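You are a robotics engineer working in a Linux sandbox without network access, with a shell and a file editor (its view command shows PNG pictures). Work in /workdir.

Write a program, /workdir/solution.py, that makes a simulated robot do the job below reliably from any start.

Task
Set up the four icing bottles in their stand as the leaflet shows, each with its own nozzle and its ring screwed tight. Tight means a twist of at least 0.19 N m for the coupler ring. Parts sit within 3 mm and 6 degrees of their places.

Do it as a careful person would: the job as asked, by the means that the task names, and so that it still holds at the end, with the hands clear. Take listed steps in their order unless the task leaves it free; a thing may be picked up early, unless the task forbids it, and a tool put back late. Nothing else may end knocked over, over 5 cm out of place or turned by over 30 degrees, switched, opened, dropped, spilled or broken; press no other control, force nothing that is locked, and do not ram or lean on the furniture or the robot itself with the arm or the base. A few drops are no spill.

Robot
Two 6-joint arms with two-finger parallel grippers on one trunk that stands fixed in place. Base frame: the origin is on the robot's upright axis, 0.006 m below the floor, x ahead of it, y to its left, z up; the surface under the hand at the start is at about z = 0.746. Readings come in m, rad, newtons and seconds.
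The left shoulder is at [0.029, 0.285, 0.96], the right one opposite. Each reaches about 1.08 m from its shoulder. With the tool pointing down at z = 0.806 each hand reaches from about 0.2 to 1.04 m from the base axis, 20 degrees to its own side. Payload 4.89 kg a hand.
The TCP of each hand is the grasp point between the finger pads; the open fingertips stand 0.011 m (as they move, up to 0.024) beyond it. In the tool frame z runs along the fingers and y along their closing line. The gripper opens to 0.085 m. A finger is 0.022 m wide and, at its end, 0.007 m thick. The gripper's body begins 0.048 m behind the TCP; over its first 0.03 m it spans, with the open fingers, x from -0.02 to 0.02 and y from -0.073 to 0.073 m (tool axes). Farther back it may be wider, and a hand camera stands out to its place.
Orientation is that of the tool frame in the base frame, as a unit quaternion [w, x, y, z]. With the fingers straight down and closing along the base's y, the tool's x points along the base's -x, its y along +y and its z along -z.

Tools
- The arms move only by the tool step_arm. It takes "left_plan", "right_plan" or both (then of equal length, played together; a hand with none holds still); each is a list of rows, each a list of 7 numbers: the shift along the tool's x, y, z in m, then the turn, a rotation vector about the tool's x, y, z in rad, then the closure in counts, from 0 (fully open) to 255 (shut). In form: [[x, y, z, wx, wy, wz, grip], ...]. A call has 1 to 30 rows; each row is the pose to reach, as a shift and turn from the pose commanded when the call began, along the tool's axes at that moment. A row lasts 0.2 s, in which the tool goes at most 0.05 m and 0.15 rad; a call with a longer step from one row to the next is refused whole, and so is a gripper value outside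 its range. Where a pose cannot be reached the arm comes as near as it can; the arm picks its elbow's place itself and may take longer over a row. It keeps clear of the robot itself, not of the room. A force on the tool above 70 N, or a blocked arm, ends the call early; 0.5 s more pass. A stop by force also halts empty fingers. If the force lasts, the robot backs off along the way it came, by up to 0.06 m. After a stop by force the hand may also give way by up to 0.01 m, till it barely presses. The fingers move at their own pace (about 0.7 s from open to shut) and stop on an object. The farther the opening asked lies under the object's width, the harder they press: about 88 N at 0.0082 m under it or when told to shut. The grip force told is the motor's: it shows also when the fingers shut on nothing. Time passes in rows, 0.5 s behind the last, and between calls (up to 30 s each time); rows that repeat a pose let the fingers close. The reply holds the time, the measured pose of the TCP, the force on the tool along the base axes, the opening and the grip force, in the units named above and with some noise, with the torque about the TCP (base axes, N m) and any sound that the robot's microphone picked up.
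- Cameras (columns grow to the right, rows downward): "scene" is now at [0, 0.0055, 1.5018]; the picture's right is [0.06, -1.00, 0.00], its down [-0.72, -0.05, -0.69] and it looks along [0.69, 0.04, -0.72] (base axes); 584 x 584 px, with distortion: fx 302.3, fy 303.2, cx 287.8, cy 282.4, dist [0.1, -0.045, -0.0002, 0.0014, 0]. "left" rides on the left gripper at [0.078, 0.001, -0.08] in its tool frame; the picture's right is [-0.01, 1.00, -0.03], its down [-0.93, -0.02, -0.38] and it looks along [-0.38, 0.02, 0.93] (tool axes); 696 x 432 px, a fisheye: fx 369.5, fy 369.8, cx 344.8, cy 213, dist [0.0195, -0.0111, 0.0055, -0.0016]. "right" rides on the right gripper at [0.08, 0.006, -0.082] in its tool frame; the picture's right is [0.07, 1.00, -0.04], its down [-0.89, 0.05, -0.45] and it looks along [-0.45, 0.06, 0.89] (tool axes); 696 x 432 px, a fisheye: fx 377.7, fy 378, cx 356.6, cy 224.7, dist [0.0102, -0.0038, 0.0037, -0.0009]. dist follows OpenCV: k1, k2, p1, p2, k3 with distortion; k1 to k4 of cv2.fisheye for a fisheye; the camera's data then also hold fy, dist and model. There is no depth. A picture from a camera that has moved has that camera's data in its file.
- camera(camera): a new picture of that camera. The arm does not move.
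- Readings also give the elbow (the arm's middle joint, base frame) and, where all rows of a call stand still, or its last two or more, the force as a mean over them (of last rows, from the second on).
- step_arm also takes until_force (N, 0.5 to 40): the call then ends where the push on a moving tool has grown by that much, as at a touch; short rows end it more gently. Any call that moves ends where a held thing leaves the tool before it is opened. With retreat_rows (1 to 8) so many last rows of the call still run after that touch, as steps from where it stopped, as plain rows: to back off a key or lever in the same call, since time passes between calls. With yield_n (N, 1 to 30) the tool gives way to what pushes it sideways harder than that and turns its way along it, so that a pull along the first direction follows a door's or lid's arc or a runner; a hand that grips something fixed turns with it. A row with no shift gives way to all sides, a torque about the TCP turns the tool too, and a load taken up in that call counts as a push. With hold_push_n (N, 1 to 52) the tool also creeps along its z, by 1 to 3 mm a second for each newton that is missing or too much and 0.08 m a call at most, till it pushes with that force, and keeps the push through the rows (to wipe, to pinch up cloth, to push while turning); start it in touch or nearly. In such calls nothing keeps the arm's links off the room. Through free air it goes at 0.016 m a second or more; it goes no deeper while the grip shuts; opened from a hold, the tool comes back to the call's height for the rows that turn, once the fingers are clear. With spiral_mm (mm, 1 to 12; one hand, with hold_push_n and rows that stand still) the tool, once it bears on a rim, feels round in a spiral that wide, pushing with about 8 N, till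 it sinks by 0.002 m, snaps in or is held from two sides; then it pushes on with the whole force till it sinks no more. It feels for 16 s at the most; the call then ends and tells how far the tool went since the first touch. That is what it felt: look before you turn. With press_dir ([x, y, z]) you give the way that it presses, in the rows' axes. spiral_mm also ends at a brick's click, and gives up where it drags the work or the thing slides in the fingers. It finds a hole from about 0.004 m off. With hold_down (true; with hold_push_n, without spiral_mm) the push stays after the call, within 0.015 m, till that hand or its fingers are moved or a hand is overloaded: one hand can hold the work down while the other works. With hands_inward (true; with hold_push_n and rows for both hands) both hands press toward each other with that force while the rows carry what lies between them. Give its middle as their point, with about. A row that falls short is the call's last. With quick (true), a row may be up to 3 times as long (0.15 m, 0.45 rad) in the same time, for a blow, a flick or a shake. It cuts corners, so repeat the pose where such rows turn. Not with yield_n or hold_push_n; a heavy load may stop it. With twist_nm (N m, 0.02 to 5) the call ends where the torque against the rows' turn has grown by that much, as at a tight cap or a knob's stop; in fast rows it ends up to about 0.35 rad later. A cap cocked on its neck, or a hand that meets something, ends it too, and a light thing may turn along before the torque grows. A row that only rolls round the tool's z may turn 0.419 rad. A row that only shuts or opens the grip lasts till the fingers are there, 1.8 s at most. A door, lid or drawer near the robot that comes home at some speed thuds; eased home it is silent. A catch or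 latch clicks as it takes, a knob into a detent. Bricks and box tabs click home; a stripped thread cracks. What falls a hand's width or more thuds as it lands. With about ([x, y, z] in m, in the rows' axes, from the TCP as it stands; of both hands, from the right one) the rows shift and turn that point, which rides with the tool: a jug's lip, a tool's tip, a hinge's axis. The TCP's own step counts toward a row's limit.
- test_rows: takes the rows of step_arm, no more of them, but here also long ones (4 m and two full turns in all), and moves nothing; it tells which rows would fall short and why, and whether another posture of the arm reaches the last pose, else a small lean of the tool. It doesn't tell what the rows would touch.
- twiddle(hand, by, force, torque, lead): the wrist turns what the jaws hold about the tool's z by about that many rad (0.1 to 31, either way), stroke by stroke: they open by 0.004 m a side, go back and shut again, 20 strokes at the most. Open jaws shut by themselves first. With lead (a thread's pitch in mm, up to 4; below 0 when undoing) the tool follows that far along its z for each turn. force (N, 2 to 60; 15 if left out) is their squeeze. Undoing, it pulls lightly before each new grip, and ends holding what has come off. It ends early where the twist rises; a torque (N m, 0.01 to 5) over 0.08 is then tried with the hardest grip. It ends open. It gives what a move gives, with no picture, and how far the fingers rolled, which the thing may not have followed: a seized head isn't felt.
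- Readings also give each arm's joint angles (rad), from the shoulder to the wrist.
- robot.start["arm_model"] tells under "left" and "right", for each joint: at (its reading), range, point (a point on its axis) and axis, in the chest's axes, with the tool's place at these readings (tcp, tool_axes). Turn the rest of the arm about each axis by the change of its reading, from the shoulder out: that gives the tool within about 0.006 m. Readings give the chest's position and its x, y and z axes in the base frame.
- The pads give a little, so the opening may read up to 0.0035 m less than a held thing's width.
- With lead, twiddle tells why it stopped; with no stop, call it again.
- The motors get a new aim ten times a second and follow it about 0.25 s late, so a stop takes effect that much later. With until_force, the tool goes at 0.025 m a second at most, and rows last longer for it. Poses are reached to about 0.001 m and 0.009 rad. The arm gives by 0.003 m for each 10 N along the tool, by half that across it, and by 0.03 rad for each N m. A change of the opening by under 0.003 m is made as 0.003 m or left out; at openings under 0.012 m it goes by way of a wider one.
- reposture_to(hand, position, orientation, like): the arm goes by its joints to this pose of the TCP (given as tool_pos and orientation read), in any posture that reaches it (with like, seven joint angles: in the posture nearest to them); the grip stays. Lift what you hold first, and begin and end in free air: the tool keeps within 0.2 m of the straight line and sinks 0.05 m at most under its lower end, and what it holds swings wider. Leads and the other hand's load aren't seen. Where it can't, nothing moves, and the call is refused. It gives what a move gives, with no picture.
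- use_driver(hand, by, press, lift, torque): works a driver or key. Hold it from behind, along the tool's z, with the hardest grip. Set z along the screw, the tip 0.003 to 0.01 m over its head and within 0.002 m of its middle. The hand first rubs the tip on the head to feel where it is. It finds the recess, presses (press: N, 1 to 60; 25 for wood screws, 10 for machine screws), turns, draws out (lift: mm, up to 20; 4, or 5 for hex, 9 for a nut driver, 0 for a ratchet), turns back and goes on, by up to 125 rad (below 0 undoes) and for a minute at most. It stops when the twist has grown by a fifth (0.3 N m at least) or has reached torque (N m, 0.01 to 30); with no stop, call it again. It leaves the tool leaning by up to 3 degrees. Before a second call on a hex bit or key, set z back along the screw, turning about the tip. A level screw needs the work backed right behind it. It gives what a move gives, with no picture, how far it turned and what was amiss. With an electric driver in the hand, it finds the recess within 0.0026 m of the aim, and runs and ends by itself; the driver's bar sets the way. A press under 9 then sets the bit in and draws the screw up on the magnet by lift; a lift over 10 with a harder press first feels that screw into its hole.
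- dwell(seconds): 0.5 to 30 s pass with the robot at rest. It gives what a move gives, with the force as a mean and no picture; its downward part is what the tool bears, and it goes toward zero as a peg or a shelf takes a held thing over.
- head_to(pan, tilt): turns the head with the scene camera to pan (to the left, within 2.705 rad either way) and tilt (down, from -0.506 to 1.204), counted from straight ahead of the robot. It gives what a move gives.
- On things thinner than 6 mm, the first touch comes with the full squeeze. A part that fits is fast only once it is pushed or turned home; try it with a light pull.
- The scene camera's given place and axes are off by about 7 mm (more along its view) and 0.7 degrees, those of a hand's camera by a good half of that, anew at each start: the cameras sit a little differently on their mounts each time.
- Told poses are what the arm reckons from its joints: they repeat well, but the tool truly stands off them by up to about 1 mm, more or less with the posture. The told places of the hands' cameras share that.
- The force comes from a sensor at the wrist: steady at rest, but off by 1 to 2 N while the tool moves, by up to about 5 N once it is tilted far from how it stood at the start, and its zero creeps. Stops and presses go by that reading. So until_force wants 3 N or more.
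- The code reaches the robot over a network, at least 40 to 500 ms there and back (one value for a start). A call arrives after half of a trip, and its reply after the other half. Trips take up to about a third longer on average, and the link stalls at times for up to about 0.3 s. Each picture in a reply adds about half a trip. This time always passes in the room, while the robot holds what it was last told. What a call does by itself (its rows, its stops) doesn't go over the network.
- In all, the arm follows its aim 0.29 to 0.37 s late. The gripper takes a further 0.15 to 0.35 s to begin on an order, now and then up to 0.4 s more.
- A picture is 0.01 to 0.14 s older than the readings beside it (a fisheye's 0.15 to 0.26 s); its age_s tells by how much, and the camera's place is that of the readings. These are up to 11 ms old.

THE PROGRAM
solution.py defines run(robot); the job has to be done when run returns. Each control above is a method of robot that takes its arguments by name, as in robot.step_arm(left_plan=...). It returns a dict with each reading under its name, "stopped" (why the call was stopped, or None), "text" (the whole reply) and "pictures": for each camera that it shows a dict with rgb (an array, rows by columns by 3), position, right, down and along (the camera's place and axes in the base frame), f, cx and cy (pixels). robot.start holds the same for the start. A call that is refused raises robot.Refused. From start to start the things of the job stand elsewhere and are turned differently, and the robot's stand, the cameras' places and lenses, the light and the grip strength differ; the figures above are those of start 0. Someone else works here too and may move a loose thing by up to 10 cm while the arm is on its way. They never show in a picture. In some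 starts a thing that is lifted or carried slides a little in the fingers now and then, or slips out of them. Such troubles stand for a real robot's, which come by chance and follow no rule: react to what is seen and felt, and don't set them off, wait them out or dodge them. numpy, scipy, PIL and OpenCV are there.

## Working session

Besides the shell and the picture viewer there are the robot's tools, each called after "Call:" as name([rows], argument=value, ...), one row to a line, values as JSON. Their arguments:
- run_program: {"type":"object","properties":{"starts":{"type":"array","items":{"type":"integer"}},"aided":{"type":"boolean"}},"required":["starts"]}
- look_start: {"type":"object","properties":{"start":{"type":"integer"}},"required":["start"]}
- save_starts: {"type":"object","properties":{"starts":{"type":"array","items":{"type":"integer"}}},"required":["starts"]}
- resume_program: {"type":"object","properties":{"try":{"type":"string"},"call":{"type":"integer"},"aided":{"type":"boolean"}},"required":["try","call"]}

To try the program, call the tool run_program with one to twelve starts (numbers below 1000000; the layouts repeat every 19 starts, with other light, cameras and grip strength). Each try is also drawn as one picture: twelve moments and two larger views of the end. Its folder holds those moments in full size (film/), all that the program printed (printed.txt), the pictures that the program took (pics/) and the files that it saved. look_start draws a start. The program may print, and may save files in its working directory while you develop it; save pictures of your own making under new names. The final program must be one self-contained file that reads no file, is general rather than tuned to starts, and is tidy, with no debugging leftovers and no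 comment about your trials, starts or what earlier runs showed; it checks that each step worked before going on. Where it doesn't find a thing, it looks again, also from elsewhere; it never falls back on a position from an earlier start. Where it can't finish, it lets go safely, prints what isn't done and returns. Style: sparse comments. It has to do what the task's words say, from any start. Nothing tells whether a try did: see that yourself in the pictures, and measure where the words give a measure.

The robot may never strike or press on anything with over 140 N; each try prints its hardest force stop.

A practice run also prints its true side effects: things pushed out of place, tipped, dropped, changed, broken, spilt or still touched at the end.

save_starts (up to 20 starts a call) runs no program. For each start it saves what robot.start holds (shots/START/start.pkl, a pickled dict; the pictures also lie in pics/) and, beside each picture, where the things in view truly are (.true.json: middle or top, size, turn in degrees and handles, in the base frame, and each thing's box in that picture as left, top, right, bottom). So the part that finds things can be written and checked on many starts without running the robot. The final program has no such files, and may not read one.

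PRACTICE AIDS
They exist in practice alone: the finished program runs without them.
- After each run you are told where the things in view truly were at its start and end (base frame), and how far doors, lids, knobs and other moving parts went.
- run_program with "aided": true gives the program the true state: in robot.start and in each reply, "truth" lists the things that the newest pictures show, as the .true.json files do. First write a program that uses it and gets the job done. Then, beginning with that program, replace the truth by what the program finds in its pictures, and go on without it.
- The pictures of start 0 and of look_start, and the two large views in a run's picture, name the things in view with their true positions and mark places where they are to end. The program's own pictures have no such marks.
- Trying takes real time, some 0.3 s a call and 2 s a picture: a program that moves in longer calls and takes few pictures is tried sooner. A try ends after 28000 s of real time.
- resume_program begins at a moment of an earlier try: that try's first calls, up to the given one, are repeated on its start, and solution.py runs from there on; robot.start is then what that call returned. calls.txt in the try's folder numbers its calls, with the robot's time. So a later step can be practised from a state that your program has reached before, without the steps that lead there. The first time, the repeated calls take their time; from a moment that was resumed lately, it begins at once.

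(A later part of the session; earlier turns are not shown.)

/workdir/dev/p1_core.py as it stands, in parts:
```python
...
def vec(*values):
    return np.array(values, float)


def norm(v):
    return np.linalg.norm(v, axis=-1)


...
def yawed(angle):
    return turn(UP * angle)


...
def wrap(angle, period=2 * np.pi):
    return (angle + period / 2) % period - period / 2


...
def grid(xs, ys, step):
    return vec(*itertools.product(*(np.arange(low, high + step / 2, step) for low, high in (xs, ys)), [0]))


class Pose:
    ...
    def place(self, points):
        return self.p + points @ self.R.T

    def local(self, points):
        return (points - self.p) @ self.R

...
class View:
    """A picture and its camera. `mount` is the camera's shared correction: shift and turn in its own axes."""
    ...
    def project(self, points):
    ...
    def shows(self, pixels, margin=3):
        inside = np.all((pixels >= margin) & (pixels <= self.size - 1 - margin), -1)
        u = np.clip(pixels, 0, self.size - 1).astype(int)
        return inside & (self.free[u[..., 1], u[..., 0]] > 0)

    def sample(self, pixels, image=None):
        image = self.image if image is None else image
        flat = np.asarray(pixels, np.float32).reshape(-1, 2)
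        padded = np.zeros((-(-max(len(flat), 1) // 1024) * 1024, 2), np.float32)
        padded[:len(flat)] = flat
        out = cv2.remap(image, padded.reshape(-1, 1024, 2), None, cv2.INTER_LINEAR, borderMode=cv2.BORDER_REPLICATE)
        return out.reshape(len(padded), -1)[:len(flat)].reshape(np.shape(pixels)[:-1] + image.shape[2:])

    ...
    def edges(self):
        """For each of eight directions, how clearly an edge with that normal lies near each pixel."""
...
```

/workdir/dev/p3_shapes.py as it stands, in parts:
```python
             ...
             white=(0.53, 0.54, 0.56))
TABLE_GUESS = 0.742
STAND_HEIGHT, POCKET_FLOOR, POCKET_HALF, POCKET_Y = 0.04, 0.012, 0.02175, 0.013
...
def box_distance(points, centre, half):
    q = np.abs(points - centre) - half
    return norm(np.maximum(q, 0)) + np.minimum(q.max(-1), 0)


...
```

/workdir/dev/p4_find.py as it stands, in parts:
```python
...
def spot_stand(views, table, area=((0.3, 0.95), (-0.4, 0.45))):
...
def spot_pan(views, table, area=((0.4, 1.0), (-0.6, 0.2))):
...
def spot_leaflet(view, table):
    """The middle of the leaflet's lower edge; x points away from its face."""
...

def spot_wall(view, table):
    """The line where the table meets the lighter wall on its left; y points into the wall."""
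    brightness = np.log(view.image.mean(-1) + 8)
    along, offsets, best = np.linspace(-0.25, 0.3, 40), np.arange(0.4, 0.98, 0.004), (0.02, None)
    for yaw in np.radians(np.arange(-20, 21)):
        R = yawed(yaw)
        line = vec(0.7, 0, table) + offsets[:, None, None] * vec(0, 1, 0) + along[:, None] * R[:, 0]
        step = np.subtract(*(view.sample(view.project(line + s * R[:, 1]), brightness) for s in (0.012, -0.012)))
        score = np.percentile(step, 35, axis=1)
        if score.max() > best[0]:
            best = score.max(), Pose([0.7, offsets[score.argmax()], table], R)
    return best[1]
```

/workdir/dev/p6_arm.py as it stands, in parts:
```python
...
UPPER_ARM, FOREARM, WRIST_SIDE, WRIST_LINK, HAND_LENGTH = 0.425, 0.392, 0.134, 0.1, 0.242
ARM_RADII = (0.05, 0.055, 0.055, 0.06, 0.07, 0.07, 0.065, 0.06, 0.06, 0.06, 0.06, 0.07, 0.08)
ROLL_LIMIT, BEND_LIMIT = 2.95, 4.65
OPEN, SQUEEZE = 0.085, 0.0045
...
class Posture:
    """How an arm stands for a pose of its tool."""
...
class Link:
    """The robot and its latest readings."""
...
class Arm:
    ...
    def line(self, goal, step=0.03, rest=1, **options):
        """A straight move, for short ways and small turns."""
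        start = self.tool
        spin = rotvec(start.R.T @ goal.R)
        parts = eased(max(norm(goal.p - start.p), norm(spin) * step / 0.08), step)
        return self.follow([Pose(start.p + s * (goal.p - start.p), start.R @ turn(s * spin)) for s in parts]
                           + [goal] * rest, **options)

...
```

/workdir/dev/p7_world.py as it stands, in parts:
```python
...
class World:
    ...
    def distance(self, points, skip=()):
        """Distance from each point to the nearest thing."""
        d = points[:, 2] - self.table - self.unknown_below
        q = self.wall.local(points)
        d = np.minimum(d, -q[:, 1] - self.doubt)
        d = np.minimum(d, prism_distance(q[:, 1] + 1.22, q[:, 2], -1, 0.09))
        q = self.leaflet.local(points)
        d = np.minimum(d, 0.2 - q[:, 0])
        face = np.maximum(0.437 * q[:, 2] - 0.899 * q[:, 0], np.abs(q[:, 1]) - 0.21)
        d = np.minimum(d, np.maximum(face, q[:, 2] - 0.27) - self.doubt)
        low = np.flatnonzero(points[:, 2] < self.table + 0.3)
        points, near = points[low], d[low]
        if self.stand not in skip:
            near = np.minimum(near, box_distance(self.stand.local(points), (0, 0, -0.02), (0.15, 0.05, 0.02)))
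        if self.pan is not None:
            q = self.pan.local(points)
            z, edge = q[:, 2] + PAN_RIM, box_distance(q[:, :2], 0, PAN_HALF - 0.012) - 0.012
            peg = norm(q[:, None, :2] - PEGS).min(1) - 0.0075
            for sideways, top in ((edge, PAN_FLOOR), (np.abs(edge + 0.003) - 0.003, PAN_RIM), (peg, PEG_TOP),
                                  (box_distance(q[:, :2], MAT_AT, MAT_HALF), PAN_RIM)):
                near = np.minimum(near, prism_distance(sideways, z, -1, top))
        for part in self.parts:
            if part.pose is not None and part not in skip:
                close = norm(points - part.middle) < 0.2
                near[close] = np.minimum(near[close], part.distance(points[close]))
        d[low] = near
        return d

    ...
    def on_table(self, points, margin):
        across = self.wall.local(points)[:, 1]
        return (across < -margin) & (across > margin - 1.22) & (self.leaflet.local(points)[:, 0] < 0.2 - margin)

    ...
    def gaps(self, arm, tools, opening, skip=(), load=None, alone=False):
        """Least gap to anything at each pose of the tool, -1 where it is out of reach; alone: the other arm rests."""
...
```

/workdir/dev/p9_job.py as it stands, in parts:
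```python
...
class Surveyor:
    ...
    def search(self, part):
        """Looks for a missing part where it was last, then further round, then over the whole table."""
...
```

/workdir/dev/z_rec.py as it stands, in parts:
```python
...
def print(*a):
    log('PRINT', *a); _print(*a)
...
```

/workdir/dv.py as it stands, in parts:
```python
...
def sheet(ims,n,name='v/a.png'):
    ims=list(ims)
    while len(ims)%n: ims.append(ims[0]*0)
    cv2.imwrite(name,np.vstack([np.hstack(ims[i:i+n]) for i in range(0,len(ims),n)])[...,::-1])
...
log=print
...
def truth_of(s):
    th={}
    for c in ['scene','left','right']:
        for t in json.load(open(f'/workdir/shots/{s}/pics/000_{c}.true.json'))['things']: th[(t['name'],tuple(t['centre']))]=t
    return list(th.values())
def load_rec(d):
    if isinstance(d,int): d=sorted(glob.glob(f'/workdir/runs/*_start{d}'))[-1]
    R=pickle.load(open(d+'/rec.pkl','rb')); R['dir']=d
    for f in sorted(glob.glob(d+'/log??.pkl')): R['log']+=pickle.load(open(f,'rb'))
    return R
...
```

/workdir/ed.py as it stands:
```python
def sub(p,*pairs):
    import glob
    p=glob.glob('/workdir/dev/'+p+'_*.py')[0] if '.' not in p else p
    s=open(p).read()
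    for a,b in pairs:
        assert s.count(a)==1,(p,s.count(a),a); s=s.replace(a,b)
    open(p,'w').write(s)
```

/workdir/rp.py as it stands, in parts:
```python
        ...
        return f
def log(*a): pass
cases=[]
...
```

```bash
cd /workdir && python3 - <<'E'
from dv import *
import re
st,state,out=pickle.load(open('runs/014_start98/tr.pkl','rb'))
class Rb: start=st
link=Link(Rb); arms={s:Arm(link,s) for s in('left','right')}
link.state=state
w=World(list(arms.values())); w.distance=lambda p,skip=(): np.ones(len(p))
print(arms['left'].base)
ok=[]
for side,rows,t in out:
    tx=t['text']
    g=w.gaps(arms[side],[Pose(*r) for r in rows],0.085)
    if 'short' in tx:
        m=re.search(r'row (\d+)',tx); k=int(m.group(1))-1
        po=Posture(arms[side],Pose(*rows[k]))
        if g[k]>-0.02 or 'body' in tx: print(side,k,g[k-1:k+1],np.degrees(po.angles).round(),po.balls[[0,2,3,5],:3].round(2).tolist(),re.search(r'meet the ([^)]*)',tx).group(1)[:30])
    else:
        po=Posture(arms[side],Pose(*rows[-1])); ok+= [b for b in po.balls[:7] if b[0]<.3 and b[2]<.97]
print(np.array(sorted(map(tuple,ok))).round(2)[:25].T)
R=load_rec('runs/013_start98')
for i in (159,160,176,177):
    link.state=R['log'][i-1][2]; a=arms['right']; po=Posture(a,a.tool)
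    print(np.degrees(po.angles).round(),po.balls[[0,2,3,5,12],:3].round(3).tolist(),w.gaps(a,[a.tool],0.035),link.state['right_joint angles'])
E
```

```text
[0.0602 0.42   0.9599]
left 8 [0.078  0.0742] [-65. -38.  10.  44.] [[0.24, -0.28, 1.06], [0.22, -0.23, 1.01], [0.28, -0.21, 1.02], [0.34, -0.18, 1.02]] other arm; short by 0.062 m an
left 9 [-0.0146 -0.0065] [-65. -46.  52. -60.] [[0.28, -0.37, 0.93], [0.26, -0.32, 0.88], [0.33, -0.3, 0.88], [0.38, -0.27, 0.88]] other arm; short by 0.078 m an
left 9 [0.0464 0.0382] [-67.  25.  37. 154.] [[0.23, -0.32, 0.97], [0.2, -0.26, 0.99], [0.27, -0.24, 0.99], [0.33, -0.22, 0.99]] other arm; short by 0.062 m an
left 9 [0.0394 0.0346] [-67. -31.  42.  99.] [[0.19, -0.24, 1.02], [0.17, -0.18, 0.98], [0.23, -0.16, 0.99], [0.29, -0.14, 0.99]] other arm; short by 0.069 m an
left 9 [0.03 0.03] [-65. -19.  40. -29.] [[0.2, -0.2, 0.99], [0.17, -0.14, 0.96], [0.24, -0.11, 0.97], [0.3, -0.09, 0.97]] other arm; short by 0.039 m an
left 8 [0.0325 0.03  ] [ -12.    5.   59. -125.] [[0.42, 0.21, 0.99], [0.35, 0.22, 0.99], [0.37, 0.29, 0.99], [0.38, 0.35, 0.99]] robot's body; short by 0.008 m
left 9 [0.03 0.03] [ -62.  -25.   62. -116.] [[0.11, 0.05, 1.01], [0.08, 0.1, 0.98], [0.14, 0.13, 0.98], [0.2, 0.16, 0.98]] robot's body; short by 0.032 m
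left 9 [ 0.03 -0.  ] [ -15.  -66.   62. -129.] [[0.35, 0.2, 0.92], [0.32, 0.21, 0.86], [0.34, 0.28, 0.87], [0.36, 0.34, 0.87]] robot's body; short by 0.011 m
left 7 [0.048  0.0399] [-70.  23.  45.  77.] [[0.18, -0.3, 1.13], [0.15, -0.24, 1.16], [0.22, -0.23, 1.16], [0.28, -0.21, 1.16]] other arm; short by 0.04 m and
left 9 [0.0504 0.0542] [-68. -73.  33.  73.] [[0.14, -0.13, 0.94], [0.13, -0.11, 0.88], [0.19, -0.09, 0.89], [0.25, -0.06, 0.89]] other arm; short by 0.035 m an
right 8 [0.0396 0.036 ] [  67.  -31.  -38. -118.] [[0.17, 0.17, 0.98], [0.14, 0.12, 0.94], [0.21, 0.1, 0.95], [0.27, 0.08, 0.95]] other arm; short by 0.028 m an
right 9 [ 0.0562 -0.0093] [ 54.   7. -16.  71.] [[0.4, 0.28, 1.07], [0.36, 0.22, 1.08], [0.42, 0.19, 1.07], [0.47, 0.15, 1.07]] other arm; short by 0.006 m an
right 7 [0.0454 0.0325] [ 67. -19. -37.   5.] [[0.19, 0.25, 1.06], [0.17, 0.19, 1.04], [0.23, 0.17, 1.05], [0.29, 0.15, 1.05]] other arm; short by 0.009 m an
right 9 [0.0622 0.0542] [ 68.  -8. -28. -71.] [[0.2, 0.3, 1.02], [0.18, 0.23, 1.01], [0.24, 0.22, 1.01], [0.3, 0.19, 1.01]] other arm; short by 0.049 m an
right 9 [0.03 0.03] [ 35.   0. -63. 105.] [[0.37, -0.03, 0.9], [0.32, -0.07, 0.9], [0.37, -0.12, 0.9], [0.4, -0.18, 0.9]] robot's body; short by 0.032 m
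right 8 [0.03 0.03] [ 68.   8. -35.  50.] [[0.22, 0.32, 1.01], [0.19, 0.26, 1.02], [0.26, 0.24, 1.02], [0.32, 0.21, 1.02]] other arm; short by 0.03 m and
right 9 [0.0317 0.03  ] [ 37.  13. -59. -76.] [[0.36, -0.03, 1.03], [0.31, -0.07, 1.05], [0.36, -0.12, 1.05], [0.39, -0.17, 1.05]] robot's body; short by 0.016 m
right 9 [0.03 0.03] [ 12.   5. -65. 110.] [[0.32, -0.23, 1.2], [0.25, -0.24, 1.2], [0.28, -0.31, 1.2], [0.29, -0.37, 1.2]] robot's body; short by 0.014 m
right 8 [0.0439 0.0424] [ 66. -21. -19.  49.] [[0.2, 0.25, 1.0], [0.18, 0.19, 0.97], [0.25, 0.17, 0.98], [0.31, 0.14, 0.98]] other arm; short by 0.024 m an
right 9 [0.03 0.03] [ 40. -16. -59. -55.] [[0.55, 0.17, 0.97], [0.5, 0.13, 0.95], [0.55, 0.08, 0.95], [0.59, 0.03, 0.95]] robot's body; short by 0.044 m
right 7 [0.0394 0.0375] [ 71. -40. -47. -60.] [[0.13, 0.19, 0.99], [0.11, 0.14, 0.95], [0.18, 0.12, 0.96], [0.24, 0.1, 0.96]] other arm; short by 0.06 m and
right 9 [0.0429 0.0546] [ 67. -23. -23.  85.] [[0.21, 0.25, 1.03], [0.18, 0.2, 1.0], [0.25, 0.18, 1.01], [0.31, 0.15, 1.01]] other arm; short by 0.016 m an
right 9 [-0.0149  0.03  ] [ 76. -68. -55.  72.] [[0.09, 0.23, 1.07], [0.08, 0.2, 1.0], [0.15, 0.19, 1.01], [0.21, 0.18, 1.01]] other arm; short by 0.091 m an
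right 9 [0.03 0.03] [ 26. -22. -60. -66.] [[0.34, -0.13, 0.93], [0.28, -0.16, 0.9], [0.32, -0.22, 0.9], [0.35, -0.28, 0.9]] robot's body; short by 0.007 m
[[ 0.12  0.15  0.16  0.16  0.17  0.18  0.18  0.18  0.19  0.2   0.2   0.2   0.2   0.21  0.21  0.21  0.21  0.21  0.22  0.22  0.22  0.22  0.22  0.22  0.22]
 [ 0.07  0.09  0.12 -0.02 -0.04  0.11  0.11 -0.16  0.11 -0.14  0.08  0.03 -0.06 -0.14 -0.16  0.11  0.09  0.05  0.17 -0.14  0.13 -0.09 -0.19  0.03  0.03]
 [ 0.95  0.97  0.92  0.93  0.95  0.93  0.96  0.97  0.95  0.92  0.96  0.85  0.93  0.97  0.94  0.94  0.97  0.87  0.92  0.93  0.96  0.94  0.96  0.92  0.95]
 [ 0.06  0.05  0.06  0.06  0.06  0.06  0.06  0.06  0.06  0.06  0.05  0.06  0.06  0.06  0.06  0.06  0.06  0.06  0.06  0.06  0.07  0.06  0.05  0.06  0.06]]
[ 55. -74. -41. -10.] [[0.236, 0.059, 0.901], [0.225, 0.043, 0.834], [0.283, 0.005, 0.843], [0.336, -0.032, 0.843], [0.259, -0.141, 1.212]] [0.0387] [0.951, 0.937, 0.0, 1.859, 4.095, 2.288, 0.178]
[ 57. -74. -44. -11.] [[0.205, 0.051, 0.908], [0.194, 0.034, 0.841], [0.254, -0.001, 0.851], [0.308, -0.036, 0.851], [0.242, -0.14, 1.223]] [0.0345] [0.997, 0.904, 0.0, 1.918, 4.11, 2.332, 0.195]
[ 58. -73. -45. -12.] [[0.241, 0.128, 0.902], [0.23, 0.111, 0.835], [0.29, 0.077, 0.845], [0.346, 0.043, 0.845], [0.248, -0.116, 1.19]] [0.0384] [1.018, 1.0, 0.0, 1.646, 3.925, 2.353, 0.208]
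[ 62. -72. -49. -14.] [[0.189, 0.116, 0.914], [0.179, 0.096, 0.848], [0.242, 0.067, 0.857], [0.299, 0.037, 0.857], [0.22, -0.115, 1.209]] [0.0325] [1.087, 0.944, 0.0, 1.745, 3.944, 2.419, 0.239]
```

Call:
save_starts(starts=[57,58,59,60,61,62,63,64,65,66,67,68,69,70,71,72,73,74,75,109])

```text
shots/57: start.pkl, pics/000_scene.true.json, pics/000_right.true.json, pics/000_left.true.json
shots/58: start.pkl, pics/000_scene.true.json, pics/000_right.true.json, pics/000_left.true.json
shots/59: start.pkl, pics/000_scene.true.json, pics/000_right.true.json, pics/000_left.true.json
shots/60: start.pkl, pics/000_scene.true.json, pics/000_right.true.json, pics/000_left.true.json
shots/61: start.pkl, pics/000_scene.true.json, pics/000_right.true.json, pics/000_left.true.json
shots/62: start.pkl, pics/000_scene.true.json, pics/000_right.true.json, pics/000_left.true.json
shots/63: start.pkl, pics/000_scene.true.json, pics/000_right.true.json, pics/000_left.true.json
shots/64: start.pkl, pics/000_scene.true.json, pics/000_right.true.json, pics/000_left.true.json
shots/65: start.pkl, pics/000_scene.true.json, pics/000_right.true.json, pics/000_left.true.json
shots/66: start.pkl, pics/000_scene.true.json, pics/000_right.true.json, pics/000_left.true.json
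shots/67: start.pkl, pics/000_scene.true.json, pics/000_right.true.json, pics/000_left.true.json
shots/68: start.pkl, pics/000_scene.true.json, pics/000_right.true.json, pics/000_left.true.json
shots/69: start.pkl, pics/000_scene.true.json, pics/000_right.true.json, pics/000_left.true.json
shots/70: start.pkl, pics/000_scene.true.json, pics/000_right.true.json, pics/000_left.true.json
shots/71: start.pkl, pics/000_scene.true.json, pics/000_right.true.json, pics/000_left.true.json
shots/72: start.pkl, pics/000_scene.true.json, pics/000_right.true.json, pics/000_left.true.json
shots/73: start.pkl, pics/000_scene.true.json, pics/000_right.true.json, pics/000_left.true.json
shots/74: start.pkl, pics/000_scene.true.json, pics/000_right.true.json, pics/000_left.true.json
shots/75: start.pkl, pics/000_scene.true.json, pics/000_right.true.json, pics/000_left.true.json
shots/109: start.pkl, pics/000_scene.true.json, pics/000_right.true.json, pics/000_left.true.json
```

Call:
save_starts(starts=[76,77,78,79,80,81,82,83,84,85,86,87,88,89,90,91,92,93,94,95])

```text
shots/76: start.pkl, pics/000_scene.true.json, pics/000_right.true.json, pics/000_left.true.json
shots/77: start.pkl, pics/000_scene.true.json, pics/000_right.true.json, pics/000_left.true.json
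shots/78: start.pkl, pics/000_scene.true.json, pics/000_right.true.json, pics/000_left.true.json
shots/79: start.pkl, pics/000_scene.true.json, pics/000_right.true.json, pics/000_left.true.json
shots/80: start.pkl, pics/000_scene.true.json, pics/000_right.true.json, pics/000_left.true.json
shots/81: start.pkl, pics/000_scene.true.json, pics/000_right.true.json, pics/000_left.true.json
shots/82: start.pkl, pics/000_scene.true.json, pics/000_right.true.json, pics/000_left.true.json
shots/83: start.pkl, pics/000_scene.true.json, pics/000_right.true.json, pics/000_left.true.json
shots/84: start.pkl, pics/000_scene.true.json, pics/000_right.true.json, pics/000_left.true.json
shots/85: start.pkl, pics/000_scene.true.json, pics/000_right.true.json, pics/000_left.true.json
shots/86: start.pkl, pics/000_scene.true.json, pics/000_right.true.json, pics/000_left.true.json
shots/87: start.pkl, pics/000_scene.true.json, pics/000_right.true.json, pics/000_left.true.json
shots/88: start.pkl, pics/000_scene.true.json, pics/000_right.true.json, pics/000_left.true.json
shots/89: start.pkl, pics/000_scene.true.json, pics/000_right.true.json, pics/000_left.true.json
shots/90: start.pkl, pics/000_scene.true.json, pics/000_right.true.json, pics/000_left.true.json
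shots/91: start.pkl, pics/000_scene.true.json, pics/000_right.true.json, pics/000_left.true.json
shots/92: start.pkl, pics/000_scene.true.json, pics/000_right.true.json, pics/000_left.true.json
shots/93: start.pkl, pics/000_scene.true.json, pics/000_right.true.json, pics/000_left.true.json
shots/94: start.pkl, pics/000_scene.true.json, pics/000_right.true.json, pics/000_left.true.json
shots/95: start.pkl, pics/000_scene.true.json, pics/000_right.true.json, pics/000_left.true.json
```

```bash
cd /workdir && python3 - <<'E'
from ed import sub
sub('p6',
("ARM_RADII = (0.05, 0.055, 0.055, 0.06, 0.07, 0.07, 0.065, 0.06, 0.06, 0.06, 0.06, 0.07, 0.08)\nROLL_LIMIT, BEND_LIMIT = 2.95, 4.65",
 "ARM_RADII = (0.05, 0.055, 0.055, 0.06, 0.07) + (0.07, 0.065, 0.06, 0.06, 0.06, 0.06, 0.07, 0.08) + (0.08,) * 6\nROLL_LIMIT, BEND_LIMIT = 2.95, 4.65"),
("""        self.balls = np.c_[np.vstack([arm.base + np.array(joints), self.forearm]), ARM_RADII]
""","""        upper_arm = arm.base - WRIST_SIDE * side + np.linspace(elbow, 0, 6)
        self.balls = np.c_[np.vstack([arm.base + np.array(joints), self.forearm, upper_arm]), ARM_RADII]
"""),
("and abs(self.lean) < 1.2 and","and -1.2 < arm.sign * self.lean < 0.97 and"))
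sub('p7',("""        q = self.leaflet.local(points)
        d = np.minimum(d, 0.2""","""        d = np.minimum(d, box_distance(points, *TRUNK))
        q = self.leaflet.local(points)
        d = np.minimum(d, 0.2"""))
sub('p6',("OPEN, SQUEEZE =","TRUNK = vec(0, 0, 0.4), vec(0.165, 0.5, 0.425)\nOPEN, SQUEEZE ="))
sub('p1',("""    @property
    def eye(self):""","""    def block_balls(self, balls):
        rays = self.rays(np.stack(np.meshgrid(*map(np.arange, self.size)), -1))
        for toward, radius in zip(balls[:, :3] - self.eye, balls[:, 3]):
            self.free[rays @ toward > np.sqrt(max(toward @ toward - radius ** 2, 0))] = 0

    @property
    def eye(self):"""))
E
cat > t10.py <<'E'
from dv import *
import os,sys
ims=[]
for s in sorted(map(int,os.listdir('shots')))[int(sys.argv[1])::2]:
    st=pickle.load(open(f'shots/{s}/start.pkl','rb'))
    class Rb: start=st
    link=Link(Rb); arms=[Arm(link,x) for x in('left','right')]
    v=View(st['pictures']['scene'],np.zeros(6))
    w=spot_wall(v,.742); l=spot_leaflet(v,.742)
    for a in arms: v.block_balls(Posture(a,a.tool).balls)
    vis=v.shows(v.project(w.place(np.outer(np.linspace(-.25,.3,40),(1,0,0))+(0,.012,0)))).sum()
    print(s,'%.3f %.0f %.0f vis %d off %.2f'%(w.p[1],np.degrees(w.yaw),np.degrees(l.yaw-w.yaw),vis,w.local(l.p)[1]),end=' | ')
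    if s in (109,0,60,77): 
        im=v.rgb.copy(); im[v.free==0]//=2; cv2.imwrite(f'v/m{s}.png',im[...,::-1])
E
python3 t10.py 0 > v/o0 & python3 t10.py 1 > v/o1; wait; cat v/o0 v/o1; python3 -c "
import cv2,numpy as np
cv2.imwrite('v/a.png',np.hstack([cv2.resize(cv2.imread(f'v/m{s}.png'),(350,350)) for s in (109,0,60,77)]))"
```

```text
0 0.628 1 3 vis 40 off -0.67 | 2 0.572 -7 1 vis 40 off -0.60 | 4 0.732 11 1 vis 27 off -0.64 | 6 0.532 -9 7 vis 40 off -0.65 | 8 0.700 8 4 vis 40 off -0.83 | 10 0.700 5 -3 vis 40 off -0.71 | 12 0.660 -1 -1 vis 40 off -0.70 | 14 0.588 -2 4 vis 40 off -0.74 | 16 0.564 -6 4 vis 40 off -0.57 | 18 0.640 -2 4 vis 40 off -0.62 | 20 0.776 13 5 vis 40 off -0.66 | 22 0.688 -5 1 vis 40 off -0.68 | 24 0.660 0 0 vis 28 off -0.60 | 26 0.688 -9 3 vis 40 off -0.65 | 28 0.520 -8 -2 vis 40 off -0.62 | 30 0.572 -2 2 vis 40 off -0.58 | 32 0.592 3 -1 vis 40 off -0.61 | 34 0.688 6 2 vis 18 off -0.62 | 36 0.716 3 1 vis 23 off -0.60 | 57 0.636 1 1 vis 40 off -0.67 | 59 0.572 -7 1 vis 40 off -0.60 | 61 0.740 11 3 vis 40 off -0.72 | 63 0.564 -7 5 vis 34 off -0.73 | 65 0.688 8 4 vis 40 off -0.68 | 67 0.700 5 -1 vis 37 off -0.71 | 69 0.656 -1 1 vis 40 off -0.64 | 71 0.596 -1 3 vis 33 off -0.66 | 73 0.584 -6 2 vis 40 off -0.57 | 75 0.644 -2 2 vis 25 off -0.61 | 77 0.752 19 -9 vis 24 off -0.57 | 79 0.692 -6 0 vis 39 off -0.67 | 81 0.664 -1 1 vis 34 off -0.59 | 83 0.676 -8 4 vis 40 off -0.66 | 85 0.512 -8 0 vis 40 off -0.61 | 87 0.696 14 -14 vis 14 off -0.75 | 89 0.624 3 -1 vis 28 off -0.63 | 91 0.692 6 0 vis 40 off -0.69 | 93 0.728 3 1 vis 27 off -0.62 | 95 0.624 1 3 vis 37 off -0.66 | 1 0.804 14 -2 vis 30 off -0.61 | 3 0.660 -7 1 vis 39 off -0.63 | 5 0.668 0 0 vis 32 off -0.61 | 7 0.676 -9 1 vis 28 off -0.65 | 9 0.536 -7 -3 vis 40 off -0.63 | 11 0.540 -2 4 vis 40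 off -0.56 | 13 0.608 3 -1 vis 40 off -0.62 | 15 0.696 5 1 vis 33 off -0.60 | 17 0.740 4 0 vis 36 off -0.63 | 19 0.636 2 0 vis 36 off -0.68 | 21 0.592 -8 0 vis 24 off -0.60 | 23 0.768 12 0 vis 13 off -0.64 | 25 0.552 -7 5 vis 40 off -0.73 | 27 0.680 6 4 vis 29 off -0.67 | 29 0.740 6 -2 vis 25 off -0.76 | 31 0.640 -2 2 vis 40 off -0.62 | 33 0.592 -2 2 vis 40 off -0.65 | 35 0.584 -5 1 vis 40 off -0.57 | 37 0.632 -2 6 vis 40 off -0.71 | 58 0.800 14 -2 vis 13 off -0.59 | 60 0.696 -5 1 vis 40 off -0.75 | 62 0.672 -1 1 vis 40 off -0.61 | 64 0.696 -9 1 vis 29 off -0.65 | 66 0.524 -7 -1 vis 40 off -0.61 | 68 0.548 -2 2 vis 40 off -0.58 | 70 0.620 4 0 vis 40 off -0.63 | 72 0.684 5 -7 vis 33 off -0.78 | 74 0.708 3 1 vis 24 off -0.62 | 76 0.644 1 1 vis 39 off -0.67 | 78 0.568 -8 0 vis 40 off -0.71 | 80 0.748 11 1 vis 27 off -0.62 | 82 0.540 -8 6 vis 40 off -0.70 | 84 0.692 8 4 vis 40 off -0.68 | 86 0.700 6 -2 vis 40 off -0.74 | 88 0.652 -2 2 vis 26 off -0.63 | 90 0.588 -2 0 vis 40 off -0.69 | 92 0.580 -6 2 vis 40 off -0.57 | 94 0.636 -3 5 vis 25 off -0.60 | 109 0.620 -1 1 vis 29 off -0.66 | 
```

View /workdir/v/a.png

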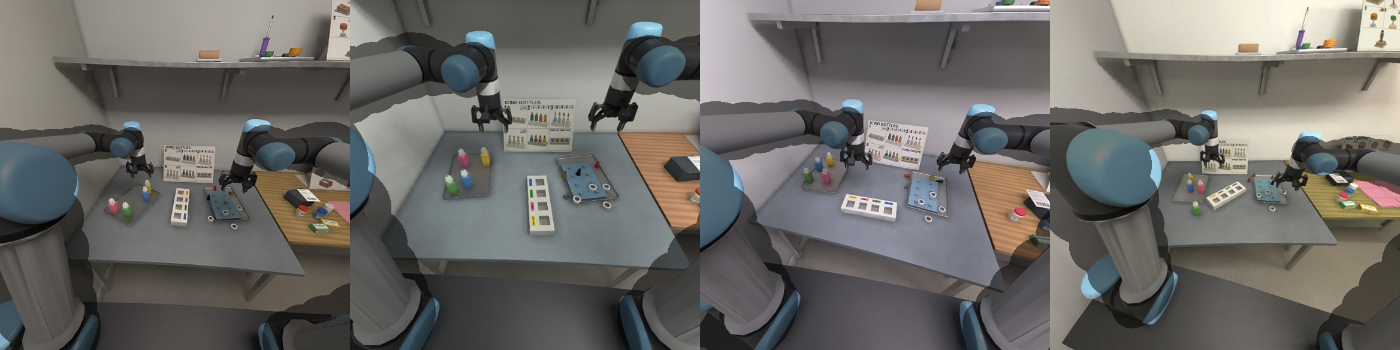

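```bash
cd /workdir && cat > t10.py <<'E'
from dv import *
ims=[]
for s in (0,1,2,4,6,8,9,13,15,16,17,26):
    st=pickle.load(open(f'shots/{s}/start.pkl','rb'))
    v=View(st['pictures']['scene'],np.zeros(6))
    tb=[t for t in truth_of(s) if 'stand' in t['name']][0]['centre'][2]-.02
    w=spot_wall(v,tb); l=spot_leaflet(v,tb)
    o=w.local(l.p)[0]
    x,y=np.meshgrid(np.arange(o+.3,o-.7,-.005)[:200],np.arange(.1,-1.4,-.005),indexing='ij')
    im=v.sample(v.project(w.place(np.stack([x,y,0*x],-1)))).astype(np.uint8).copy()
    im[::4,[20,260]]=(255,0,0); im[[20,170],::4]=(255,0,0)
    ims.append(im)
sheet(ims,4)
E
python3 t10.py
```

```text
(no output)
```

View /workdir/v/a.png

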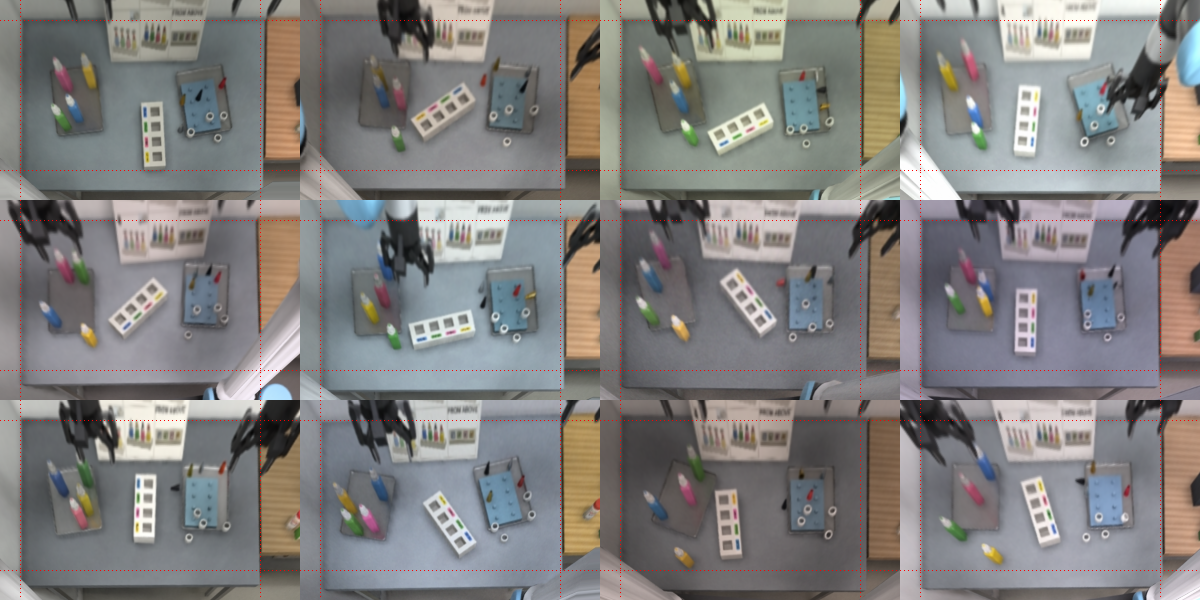

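```bash
cd /workdir && python3 - <<'E'
s=open('dev/p4_find.py').read()
s=s[:s.index('def spot_wall')]+'''def spot_wall(view, table):
    """The table's left edge, with y pointing into the lighter wall; beyond its right edge all is browner."""
    image = np.log(view.image + 8)
    yaws, offsets = np.radians(np.arange(-20, 21)), np.arange(0.4, 0.98, 0.004)
    lines = [Pose([0.7, offset, table], yawed(yaw)) for yaw in yaws for offset in offsets]

    def evidence(across, weights):
        pixels = view.project(np.array([[line.place(grid((-0.35, 0.3), (across + side,) * 2, 0.016)) for line in lines]
                                        for side in (0.01, -0.01)]))
        step = np.subtract(*view.sample(pixels, image)) @ weights
        return (np.tanh(step) * view.shows(pixels).all(0)).mean(1).reshape(len(yaws), -1)

    left, right = evidence(0, (3, 3, 1)), evidence(-TABLE_WIDTH, (6, 0, -6))
    score = left + 0.2 * right + cv2.dilate(right, np.ones((5, 15)))
    return lines[score.argmax()] if score.max() > 0.5 else None
'''
s=s.replace('''        pixels = view.project(np.array([[line.place(grid((-0.35, 0.3), (across + side,) * 2, 0.016)) for line in lines]
                                        for side in (0.01, -0.01)]))
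''','''        sides = [grid((-0.35, 0.3), (across + side,) * 2, 0.016) for side in (0.01, -0.01)]
        pixels = view.project(np.array([[line.place(points) for line in lines] for points in sides]))
''')
open('dev/p4_find.py','w').write(s)
from ed import sub
sub('p3',("TABLE_GUESS = 0.742","TABLE_GUESS, TABLE_WIDTH = 0.742, 1.2"))
sub('p7',("q[:, 1] + 1.22","q[:, 1] + TABLE_WIDTH + 0.02"),("margin - 1.22","margin - TABLE_WIDTH"))
E
cat > t10.py <<'E'
from dv import *
import os,sys,time
for s in sorted(map(int,os.listdir('shots')))[int(sys.argv[1])::2]:
    st=pickle.load(open(f'shots/{s}/start.pkl','rb'))
    class Rb: start=st
    link=Link(Rb); arms=[Arm(link,x) for x in('left','right')]
    v=View(st['pictures']['scene'],np.zeros(6))
    for a in arms: v.block_balls(Posture(a,a.tool).balls+(0,0,0,.01))
    w=spot_wall(v,.742); l=spot_leaflet(v,.742); p=spot_pan([v],.742); sd=spot_stand([v],.742)
    T={t['name']:t for t in truth_of(s)}
    def err(q,n): return 'None' if q is None else '' if n not in T or norm(q.p[:2]-T[n]['centre'][:2])<.06 and abs(wrap(q.yaw-np.radians(T[n]['yaw'])))<.12 else 'BAD '+n
    print(s%19,'(%d) %.3f %.0f'%(s,w.p[1],np.degrees(w.yaw)) if w else 'NOWALL', '[%.0f %.2f]'%(np.degrees(l.yaw-w.yaw),w.local(l.p)[1]) if l else 'NOLEAF',err(p,'nozzle pan'),err(sd,'bottle stand'))
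E
python3 t10.py 0 > v/o0 & python3 t10.py 1 > v/o1; wait; cat v/o0 v/o1 | sort -n | awk '{k=$1; $1=""; a[k]=a[k] $0} END {for(i=0;i<19;i++) print i, a[i]}'
```

```text
0  (0) 0.628 2 [2 -0.67] (19) 0.632 2 [0 -0.67]
1  (1) 0.604 11 [1 -0.41]
2  (2) 0.560 -8 [2 -0.58]
3  (3) 0.660 -6 [0 -0.64]
4 
5  (5) 0.664 2 [-2 -0.61]
6 
7  (7) 0.532 -10 [2 -0.50]
8 
9  (9) 0.532 -7 [-3 -0.63]
10 
11  (11) 0.540 -2 [4 -0.56]
12 
13  (13) 0.600 3 [-1 -0.61]
14 
15  (15) 0.684 7 [-1 -0.60]
16 
17  (17) 0.740 4 [0 -0.63]
18 Traceback (most recent call last):
  File "/workdir/t10.py", line 12, in <module>
    print(s%19,'(%d) %.3f %.0f'%(s,w.p[1],np.degrees(w.yaw)) if w else 'NOWALL', '[%.0f %.2f]'%(np.degrees(l.yaw-w.yaw),w.local(l.p)[1]) if l else 'NOLEAF',err(p,'nozzle pan'),err(sd,'bottle stand'))
                                                                                                                 ^^^^^
AttributeError: 'NoneType' object has no attribute 'yaw'
Traceback (most recent call last):
  File "/workdir/t10.py", line 12, in <module>
    print(s%19,'(%d) %.3f %.0f'%(s,w.p[1],np.degrees(w.yaw)) if w else 'NOWALL', '[%.0f %.2f]'%(np.degrees(l.yaw-w.yaw),w.local(l.p)[1]) if l else 'NOLEAF',err(p,'nozzle pan'),err(sd,'bottle stand'))
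                                                                                                                 ^^^^^
AttributeError: 'NoneType' object has no attribute 'yaw'
```

```bash
cd /workdir && cat > t11.py <<'E'
from dv import *
ims=[]
for s in (1,7,4,21,77,87,109,58):
    st=pickle.load(open(f'shots/{s}/start.pkl','rb'))
    v=View(st['pictures']['scene'],np.zeros(6))
    e=(v.edges.max(-1)*255).astype(np.uint8)
    ims+=[cv2.resize(v.rgb[150:520],(350,222)),cv2.resize(np.dstack([e]*3)[150:520],(350,222))]
sheet(ims,4)
E
python3 t11.py
```

```text
(no output)
```

View /workdir/v/a.png

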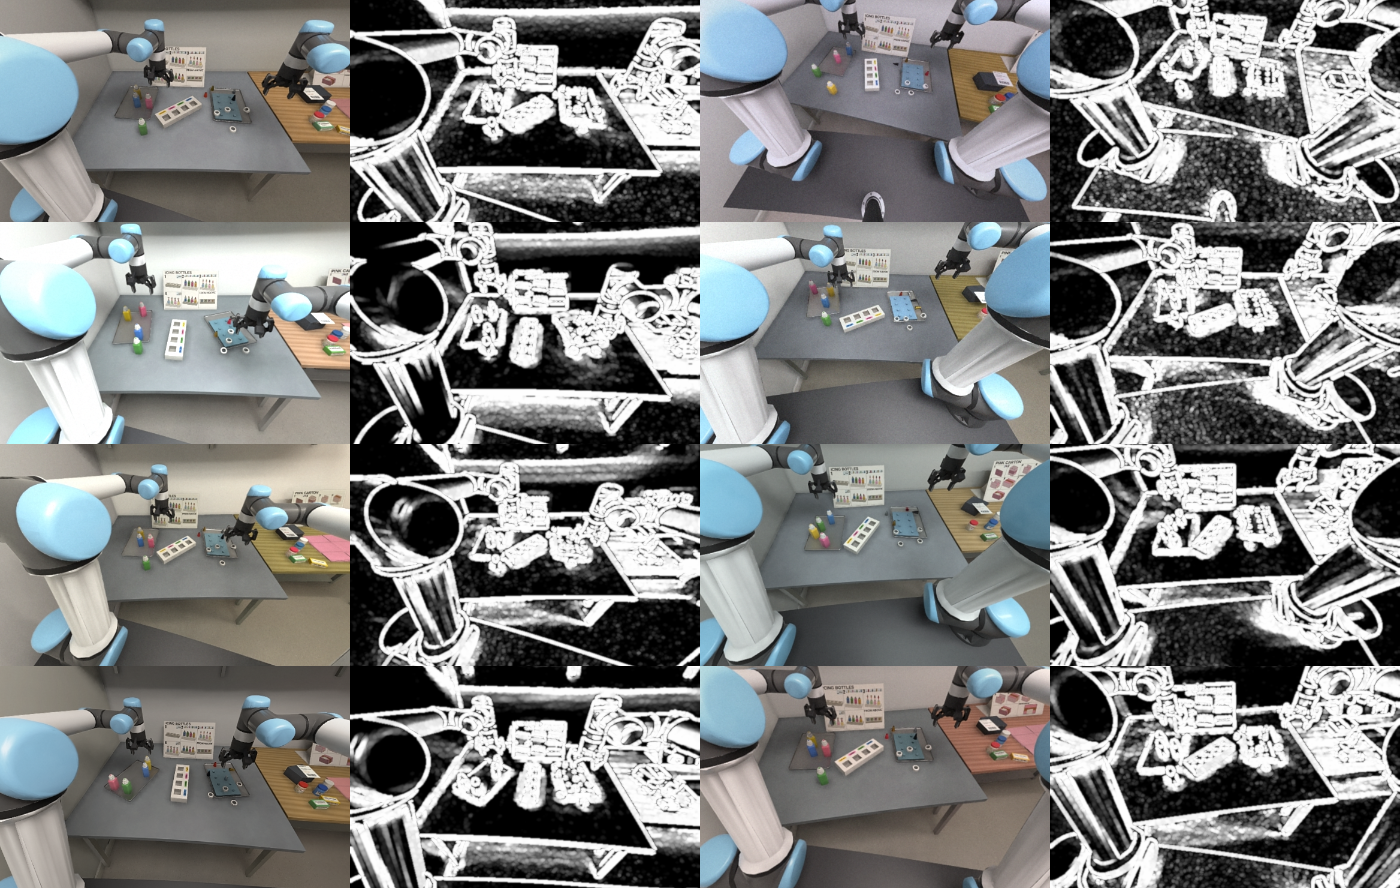

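```bash
cd /workdir && python3 - <<'E'
from ed import sub
sub('p4',("(6, 0, -6)","(-6, 0, 6)"))
sub('t10.py',("if l else 'NOLEAF'","if l and w else 'NOLEAF'"))
E
python3 t10.py 0 > v/o0 & python3 t10.py 1 > v/o1; wait; cat v/o0 v/o1 | sort -n | awk '{k=$1; $1=""; a[k]=a[k] $0} END {for(i=0;i<19;i++) print i, a[i]}'
```

```text
0  (0) 0.620 3 [1 -0.66] (19) 0.632 2 [0 -0.67] (57) 0.628 1 [1 -0.66] (76) 0.640 1 [1 -0.67] (95) 0.620 2 [2 -0.65]
1  (1) 0.800 14 [-2 -0.61] (20) 0.780 14 [4 -0.66] (58) 0.788 14 [-2 -0.58] (77) 0.772 14 [-4 -0.58]
2  (2) 0.568 -7 [1 -0.59] (21) 0.584 -6 [-2 -0.60] (59) 0.568 -7 [1 -0.59] (78) 0.564 -7 [-1 -0.71]
3  (22) 0.688 -5 [1 -0.68] (3) 0.660 -7 [1 -0.63] (60) 0.688 -5 [1 -0.74] (79) 0.688 -6 [0 -0.67]
4  (23) 0.752 13 [-1 -0.63] (4) 0.732 10 [2 -0.64] (61) 0.744 12 [2 -0.73] (80) 0.748 11 [1 -0.62]
5  (24) 0.648 2 [-2 -0.59] (5) 0.664 0 [0 -0.60] (62) 0.668 -1 [1 -0.61] (81) 0.660 1 [-1 -0.59]
6  (25) 0.548 -6 [4 -0.73] (6) 0.532 -8 [6 -0.65] (63) 0.556 -5 [3 -0.73] (82) 0.536 -6 [4 -0.70]
7  (26) 0.684 -9 [3 -0.65] (64) 0.692 -7 [-1 -0.65] (7) 0.676 -8 [0 -0.65] (83) 0.672 -9 [5 -0.65]
8  (27) 0.676 8 [2 -0.67] (65) 0.688 8 [4 -0.68] (8) 0.696 8 [4 -0.83] (84) 0.692 8 [4 -0.68]
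9  (28) 0.516 -7 [-3 -0.62] (66) 0.524 -7 [-1 -0.61] (85) 0.508 -8 [0 -0.60] (9) 0.532 -7 [-3 -0.63]
10  (10) 0.700 6 [-4 -0.72] (29) 0.672 4 [0 -0.68] (67) 0.696 6 [-2 -0.71] (86) 0.696 6 [-2 -0.73]
11  (11) 0.540 -2 [4 -0.56] (30) 0.572 -1 [1 -0.58] (68) 0.540 -1 [1 -0.58] (87) 0.564 -2 [2 -0.58]
12  (12) 0.656 -1 [-1 -0.70] (31) 0.640 -1 [1 -0.62] (69) 0.656 -2 [2 -0.63] (88) 0.644 -1 [1 -0.63]
13  (13) 0.612 3 [-1 -0.62] (32) 0.588 4 [-2 -0.61] (70) 0.616 3 [1 -0.62] (89) 0.620 4 [-2 -0.63]
14  (109) 0.620 -2 [2 -0.66] (14) 0.588 -1 [3 -0.75] (33) 0.588 -1 [1 -0.66] (71) 0.596 -1 [3 -0.66] (90) 0.588 -1 [-1 -0.69]
15  (15) 0.688 6 [0 -0.60] (34) 0.676 7 [1 -0.61] (72) 0.680 6 [-8 -0.78] (91) 0.692 6 [0 -0.69]
16  (16) 0.564 -5 [3 -0.57] (35) 0.572 -5 [1 -0.56] (73) 0.588 -5 [1 -0.57] (92) 0.576 -4 [0 -0.57]
17  (17) 0.736 4 [0 -0.63] (36) 0.712 4 [0 -0.60] (74) 0.712 3 [1 -0.62] (93) 0.720 4 [0 -0.61]
18  (18) 0.636 -1 [3 -0.62] (37) 0.628 -2 [6 -0.70] (75) 0.644 -3 [3 -0.60] (94) 0.644 -4 [6 -0.60]
```

```bash
cd /workdir && sed -n '/^\[29[6-9]\]/,$p' runs/013_start106/log.txt | cut -c1-150; echo; sed -n '/^\[21[0-9]\]/,/^\[24[0-9]\]/p' runs/013_start113/log.txt | cut -c1-150;  sed -n '/^\[30[4-9]\]/,/^\[37[0-9]\]/p' runs/013_start113/log.txt | cut -c1-150; sed -i 's/^def log(\*a): pass/def log(*a): pass\nlog_text=log/' rp.py; (for s in 106 96 104 110 ; do python3 rp.py runs/013_start$s; done > v/rp0 2>&1 &) ; (for s in 113 102 105 112; do python3 rp.py runs/013_start$s; done > v/rp1 2>&1 &)
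```

```text
[298] neck [ 0.1276  0.6957 -0.0065] 0.887
[298] home? [-0.  -0.1  2. ] 0.594 0.855
[298] sits [-0.  -0.1  2. ] 0.594
[298] sits [-0.  -0.1  2. ] 0.594
[298] PLAN the white ring True right cost 2.5 beta -15 open 0.049 tilt 21
[300] confirm [ 1.0729 -0.2139 -0.0114] 0.158 0.924
[302] descended [-0.2001 -0.4533 -0.6613] None [0.4 1.1 0.5]
[304] gripped 0.035 37.6 [-0.4  0.7  0.4]
[307] in hand [ 0.0944  0.     -0.1823] False [ 0.2903 -0.4992 -0.0778] 0.882
[307] neck [1.1473 0.0963 0.0062] 0.577
[309] lowered [ 0.4418 -0.3268  0.4005] [0.1 0.8 1.8]
[312] neck [0.3131 0.1169 0.0022] 0.452
[312] seated? 0.893
[312] sits [ 0.7017 -1.0876  0.0146] 1.360
[314] neck [ 0.6804  0.1471 -0.0018] 0.455
[317] twiddle 16.755 None [0.5541 0.0686 0.8731] [0.  0.9 0.7]
[318] twiddle 19.181 the twist at the wrist rose to the torque asked for [0.5541 0.0687 0.872 ] [0.1 1.5 0.5]
[320] twist stopped in row 8 (right hand): the torque grew by the amount asked; the commanded pose is now the measured one [0.0003 0.0002 0.0573] 0.03
[323] neck [-1.4 -0.9 -0. ] 0.345
[323] home? [ 0.1 -0.   1.8] 0.624 0.196
[331] inspect [-1.1 -1.3  0.5] 1.535 0.890
[331] neck [-0.2974 -0.345   0.0103] 0.513
[331] sits [-1.1 -1.6  0.5] 0.000
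[332] PRINT All four bottles are set up.
[332] cpu 143 wall 1585

[212] in hand [-0.0602 -0.     -0.1947] False [1.6 0.8 0. ] 0.746
[212] neck [ 2.2 -2.4 -0. ] 0.437
[215] lowered [ 0.1 -0.1 43. ] [-0.8  0.4  0.8]
[216] feel None [0.7295 0.0561 0.9182] , tilt: [0.093, 0.873]
[219] neck [-0.3142  0.3734  0.0025] 0.460
[219] seated? 0.328
[226] inspect [ 0.6  8.9 21.5] 38.866 0.824
[226] neck [-1.1 -2.6  0. ] 0.370
[226] sits [ 0.6  8.9 26.5] 38.866
[226] PRINT Trying again: the white ring does not sit in its place.
[226] PLAN the white ring True right cost 2.5 beta 15 open 0.049 tilt 39
[228] confirm [ 0.0957 -0.5523  0.0066] 0.895 0.929
[230] descended [-0.422   0.1661  0.0675] None [-0.8 -0.9  0.6]
[232] gripped 0.035 25.5 [-0.5 -1.1  0.8]
[235] in hand [-0.6381  0.      0.5111] False [-0.5187 -0.7    -0.139 ] 0.652
[235] neck [0.079  0.3524 0.0012] 0.313
[247] in hand [-0.5551  0.      0.4145] False [-0.6185 -0.6589 -0.1657] 0.731
[304] confirm [ 0.4866  0.3893 -0.0054] 0.005 0.924
[306] descended [-0.3259  0.2384  0.4406] None [ 0.4 -0.2  1. ]
[308] gripped 0.035 27.2 [0.  0.  0.9]
[311] in hand [ 0.2014 -0.     -0.1109] False [ 0.6549 -0.3013 -0.    ] 0.970
[311] neck [ 2.3 -0.9  0. ] 0.410
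[314] lowered [0.9 0.1 4. ] [-0.5 -0.2  0.3]
[315] feel stopped in row 3 (right hand): it sank and bears again, or is held from two sides; the commanded pose is now the measured one [0.6144 0.135
stopped in row 3 (right hand): it sank and bears again, or is held from two sides; the commanded pose is now the measured one
[318] neck [-0.3 -2.1  0. ] 0.373
[318] seated? 0.279
[326] inspect [13.2 10.5 -9.7] 30.744 0.323
[326] PRINT Trying again: the white ring is not where it was let go.
[339] pan [ 0.1308 -1.0543 -0.0347] [ 0.3 -5.1 -0.2] 0.678
[339] survey 5 views 
   the white ring [0.6169 0.0691 0.7392] 0
[339] PLAN the white ring True right cost 5.2 beta -0 open 0.049 tilt 0
[344] confirm [0.6176 1.2362 0.0009] 0.032 0.849
[346] descended [-0.2959  0.0223  0.034 ] None [-0.1  0.   0.2]
[348] gripped 0.035 29.4 [-0.1 -1.   0.1]
[351] in hand [-0.5321  0.      0.0812] False [-0.3796  0.1272 -0.    ] 0.727
[351] neck [-1.3  2.3 -0. ] 0.185
[364] in hand [-0.2303 -0.     -0.4424] False [-0.9  2.6 -0. ] 0.754
[364] neck [ 0.5  2.7 -0. ] 0.795
[366] lowered [ 0.1 -0.1  1.7] [-0.2 -0.2  0.7]
[369] neck [-0.  -2.2 -0. ] 0.712
[369] seated? 0.972
[369] sits [-0.3  1.3  0. ] 0.564
[371] neck [ 0.0914  0.049  -0.0048] 0.741
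```

```bash
cd /workdir && sleep 500; cat v/rp0 v/rp1 | grep -v "^Trying\|^All"; for f in runs/013_start*/log.txt; do grep -h " neck " $f | awk '{printf "%.2f ", $NF}'; echo; done
```

```text
runs/013_start106 53 332 332
runs/013_start96 54 300 300
runs/013_start104 52 295 295
runs/013_start113 63 381 381
runs/013_start102 52 375 375
0.80 0.86 0.82 0.81 0.71 0.64 0.79 0.83 0.68 0.79 0.93 0.85 0.78 0.84 0.74 0.83 0.82 0.78 0.75 0.76 0.90 0.80 0.54 0.59 0.85 
0.88 0.80 0.75 0.71 0.62 0.62 0.60 0.78 0.68 0.77 0.75 0.74 0.79 0.76 0.81 0.91 0.67 0.69 0.56 0.72 0.73 0.65 0.67 0.59 
0.82 0.74 0.72 0.67 0.42 0.50 0.83 0.85 0.71 0.72 0.72 0.73 0.75 0.74 0.69 0.78 0.80 0.73 0.69 0.65 0.89 0.78 0.62 0.52 0.77 
0.78 0.78 0.80 0.85 0.65 0.61 0.71 0.65 0.56 0.76 0.76 0.41 0.87 0.87 0.80 0.26 0.84 0.78 0.78 0.85 0.76 0.78 0.76 0.89 0.58 0.45 0.46 0.34 0.51 
0.91 0.84 0.84 0.80 0.78 0.77 0.76 0.78 0.73 0.89 0.92 0.90 0.60 0.48 0.84 0.89 0.89 0.66 0.61 0.72 0.68 0.89 0.46 0.52 0.77 

0.84 0.71 0.82 0.85 0.82 0.33 0.37 0.68 0.80 0.87 0.80 0.75 0.79 0.92 0.86 0.82 0.79 0.83 0.86 0.76 0.89 0.74 0.69 0.83 0.53 0.52 0.83 
0.83 0.69 0.72 0.77 0.78 0.78 0.72 0.79 0.74 0.00 0.80 0.86 0.83 0.81 0.81 0.82 0.81 0.76 0.81 0.71 0.72 0.71 0.83 0.59 
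0.46 0.71 0.73 0.82 0.78 0.75 0.67 0.74 0.75 0.81 0.87 0.74 0.44 0.46 0.37 0.31 0.74 0.84 0.80 0.81 0.30 0.88 0.00 0.72 0.83 0.41 0.37 0.18 0.80 0.71 0.74 0.65 
0.86 0.82 0.87 0.68 0.72 0.74 0.82 0.80 0.75 0.77 0.81 0.83 0.31 0.80 0.77 0.79 0.76 0.71 0.82 0.85 0.94 0.30 0.68 0.65 0.67 0.60 
0.94 0.90 0.77 0.64 0.46 0.65 0.42 0.75 
0.67 0.60 0.81 0.76 0.86 0.76 0.81 0.77 0.62 0.87 0.88 0.69 0.27 0.68 0.71 0.71 0.84 0.26 0.74 0.62 0.68 0.71 0.25 0.59 0.71 0.71 0.61 
```

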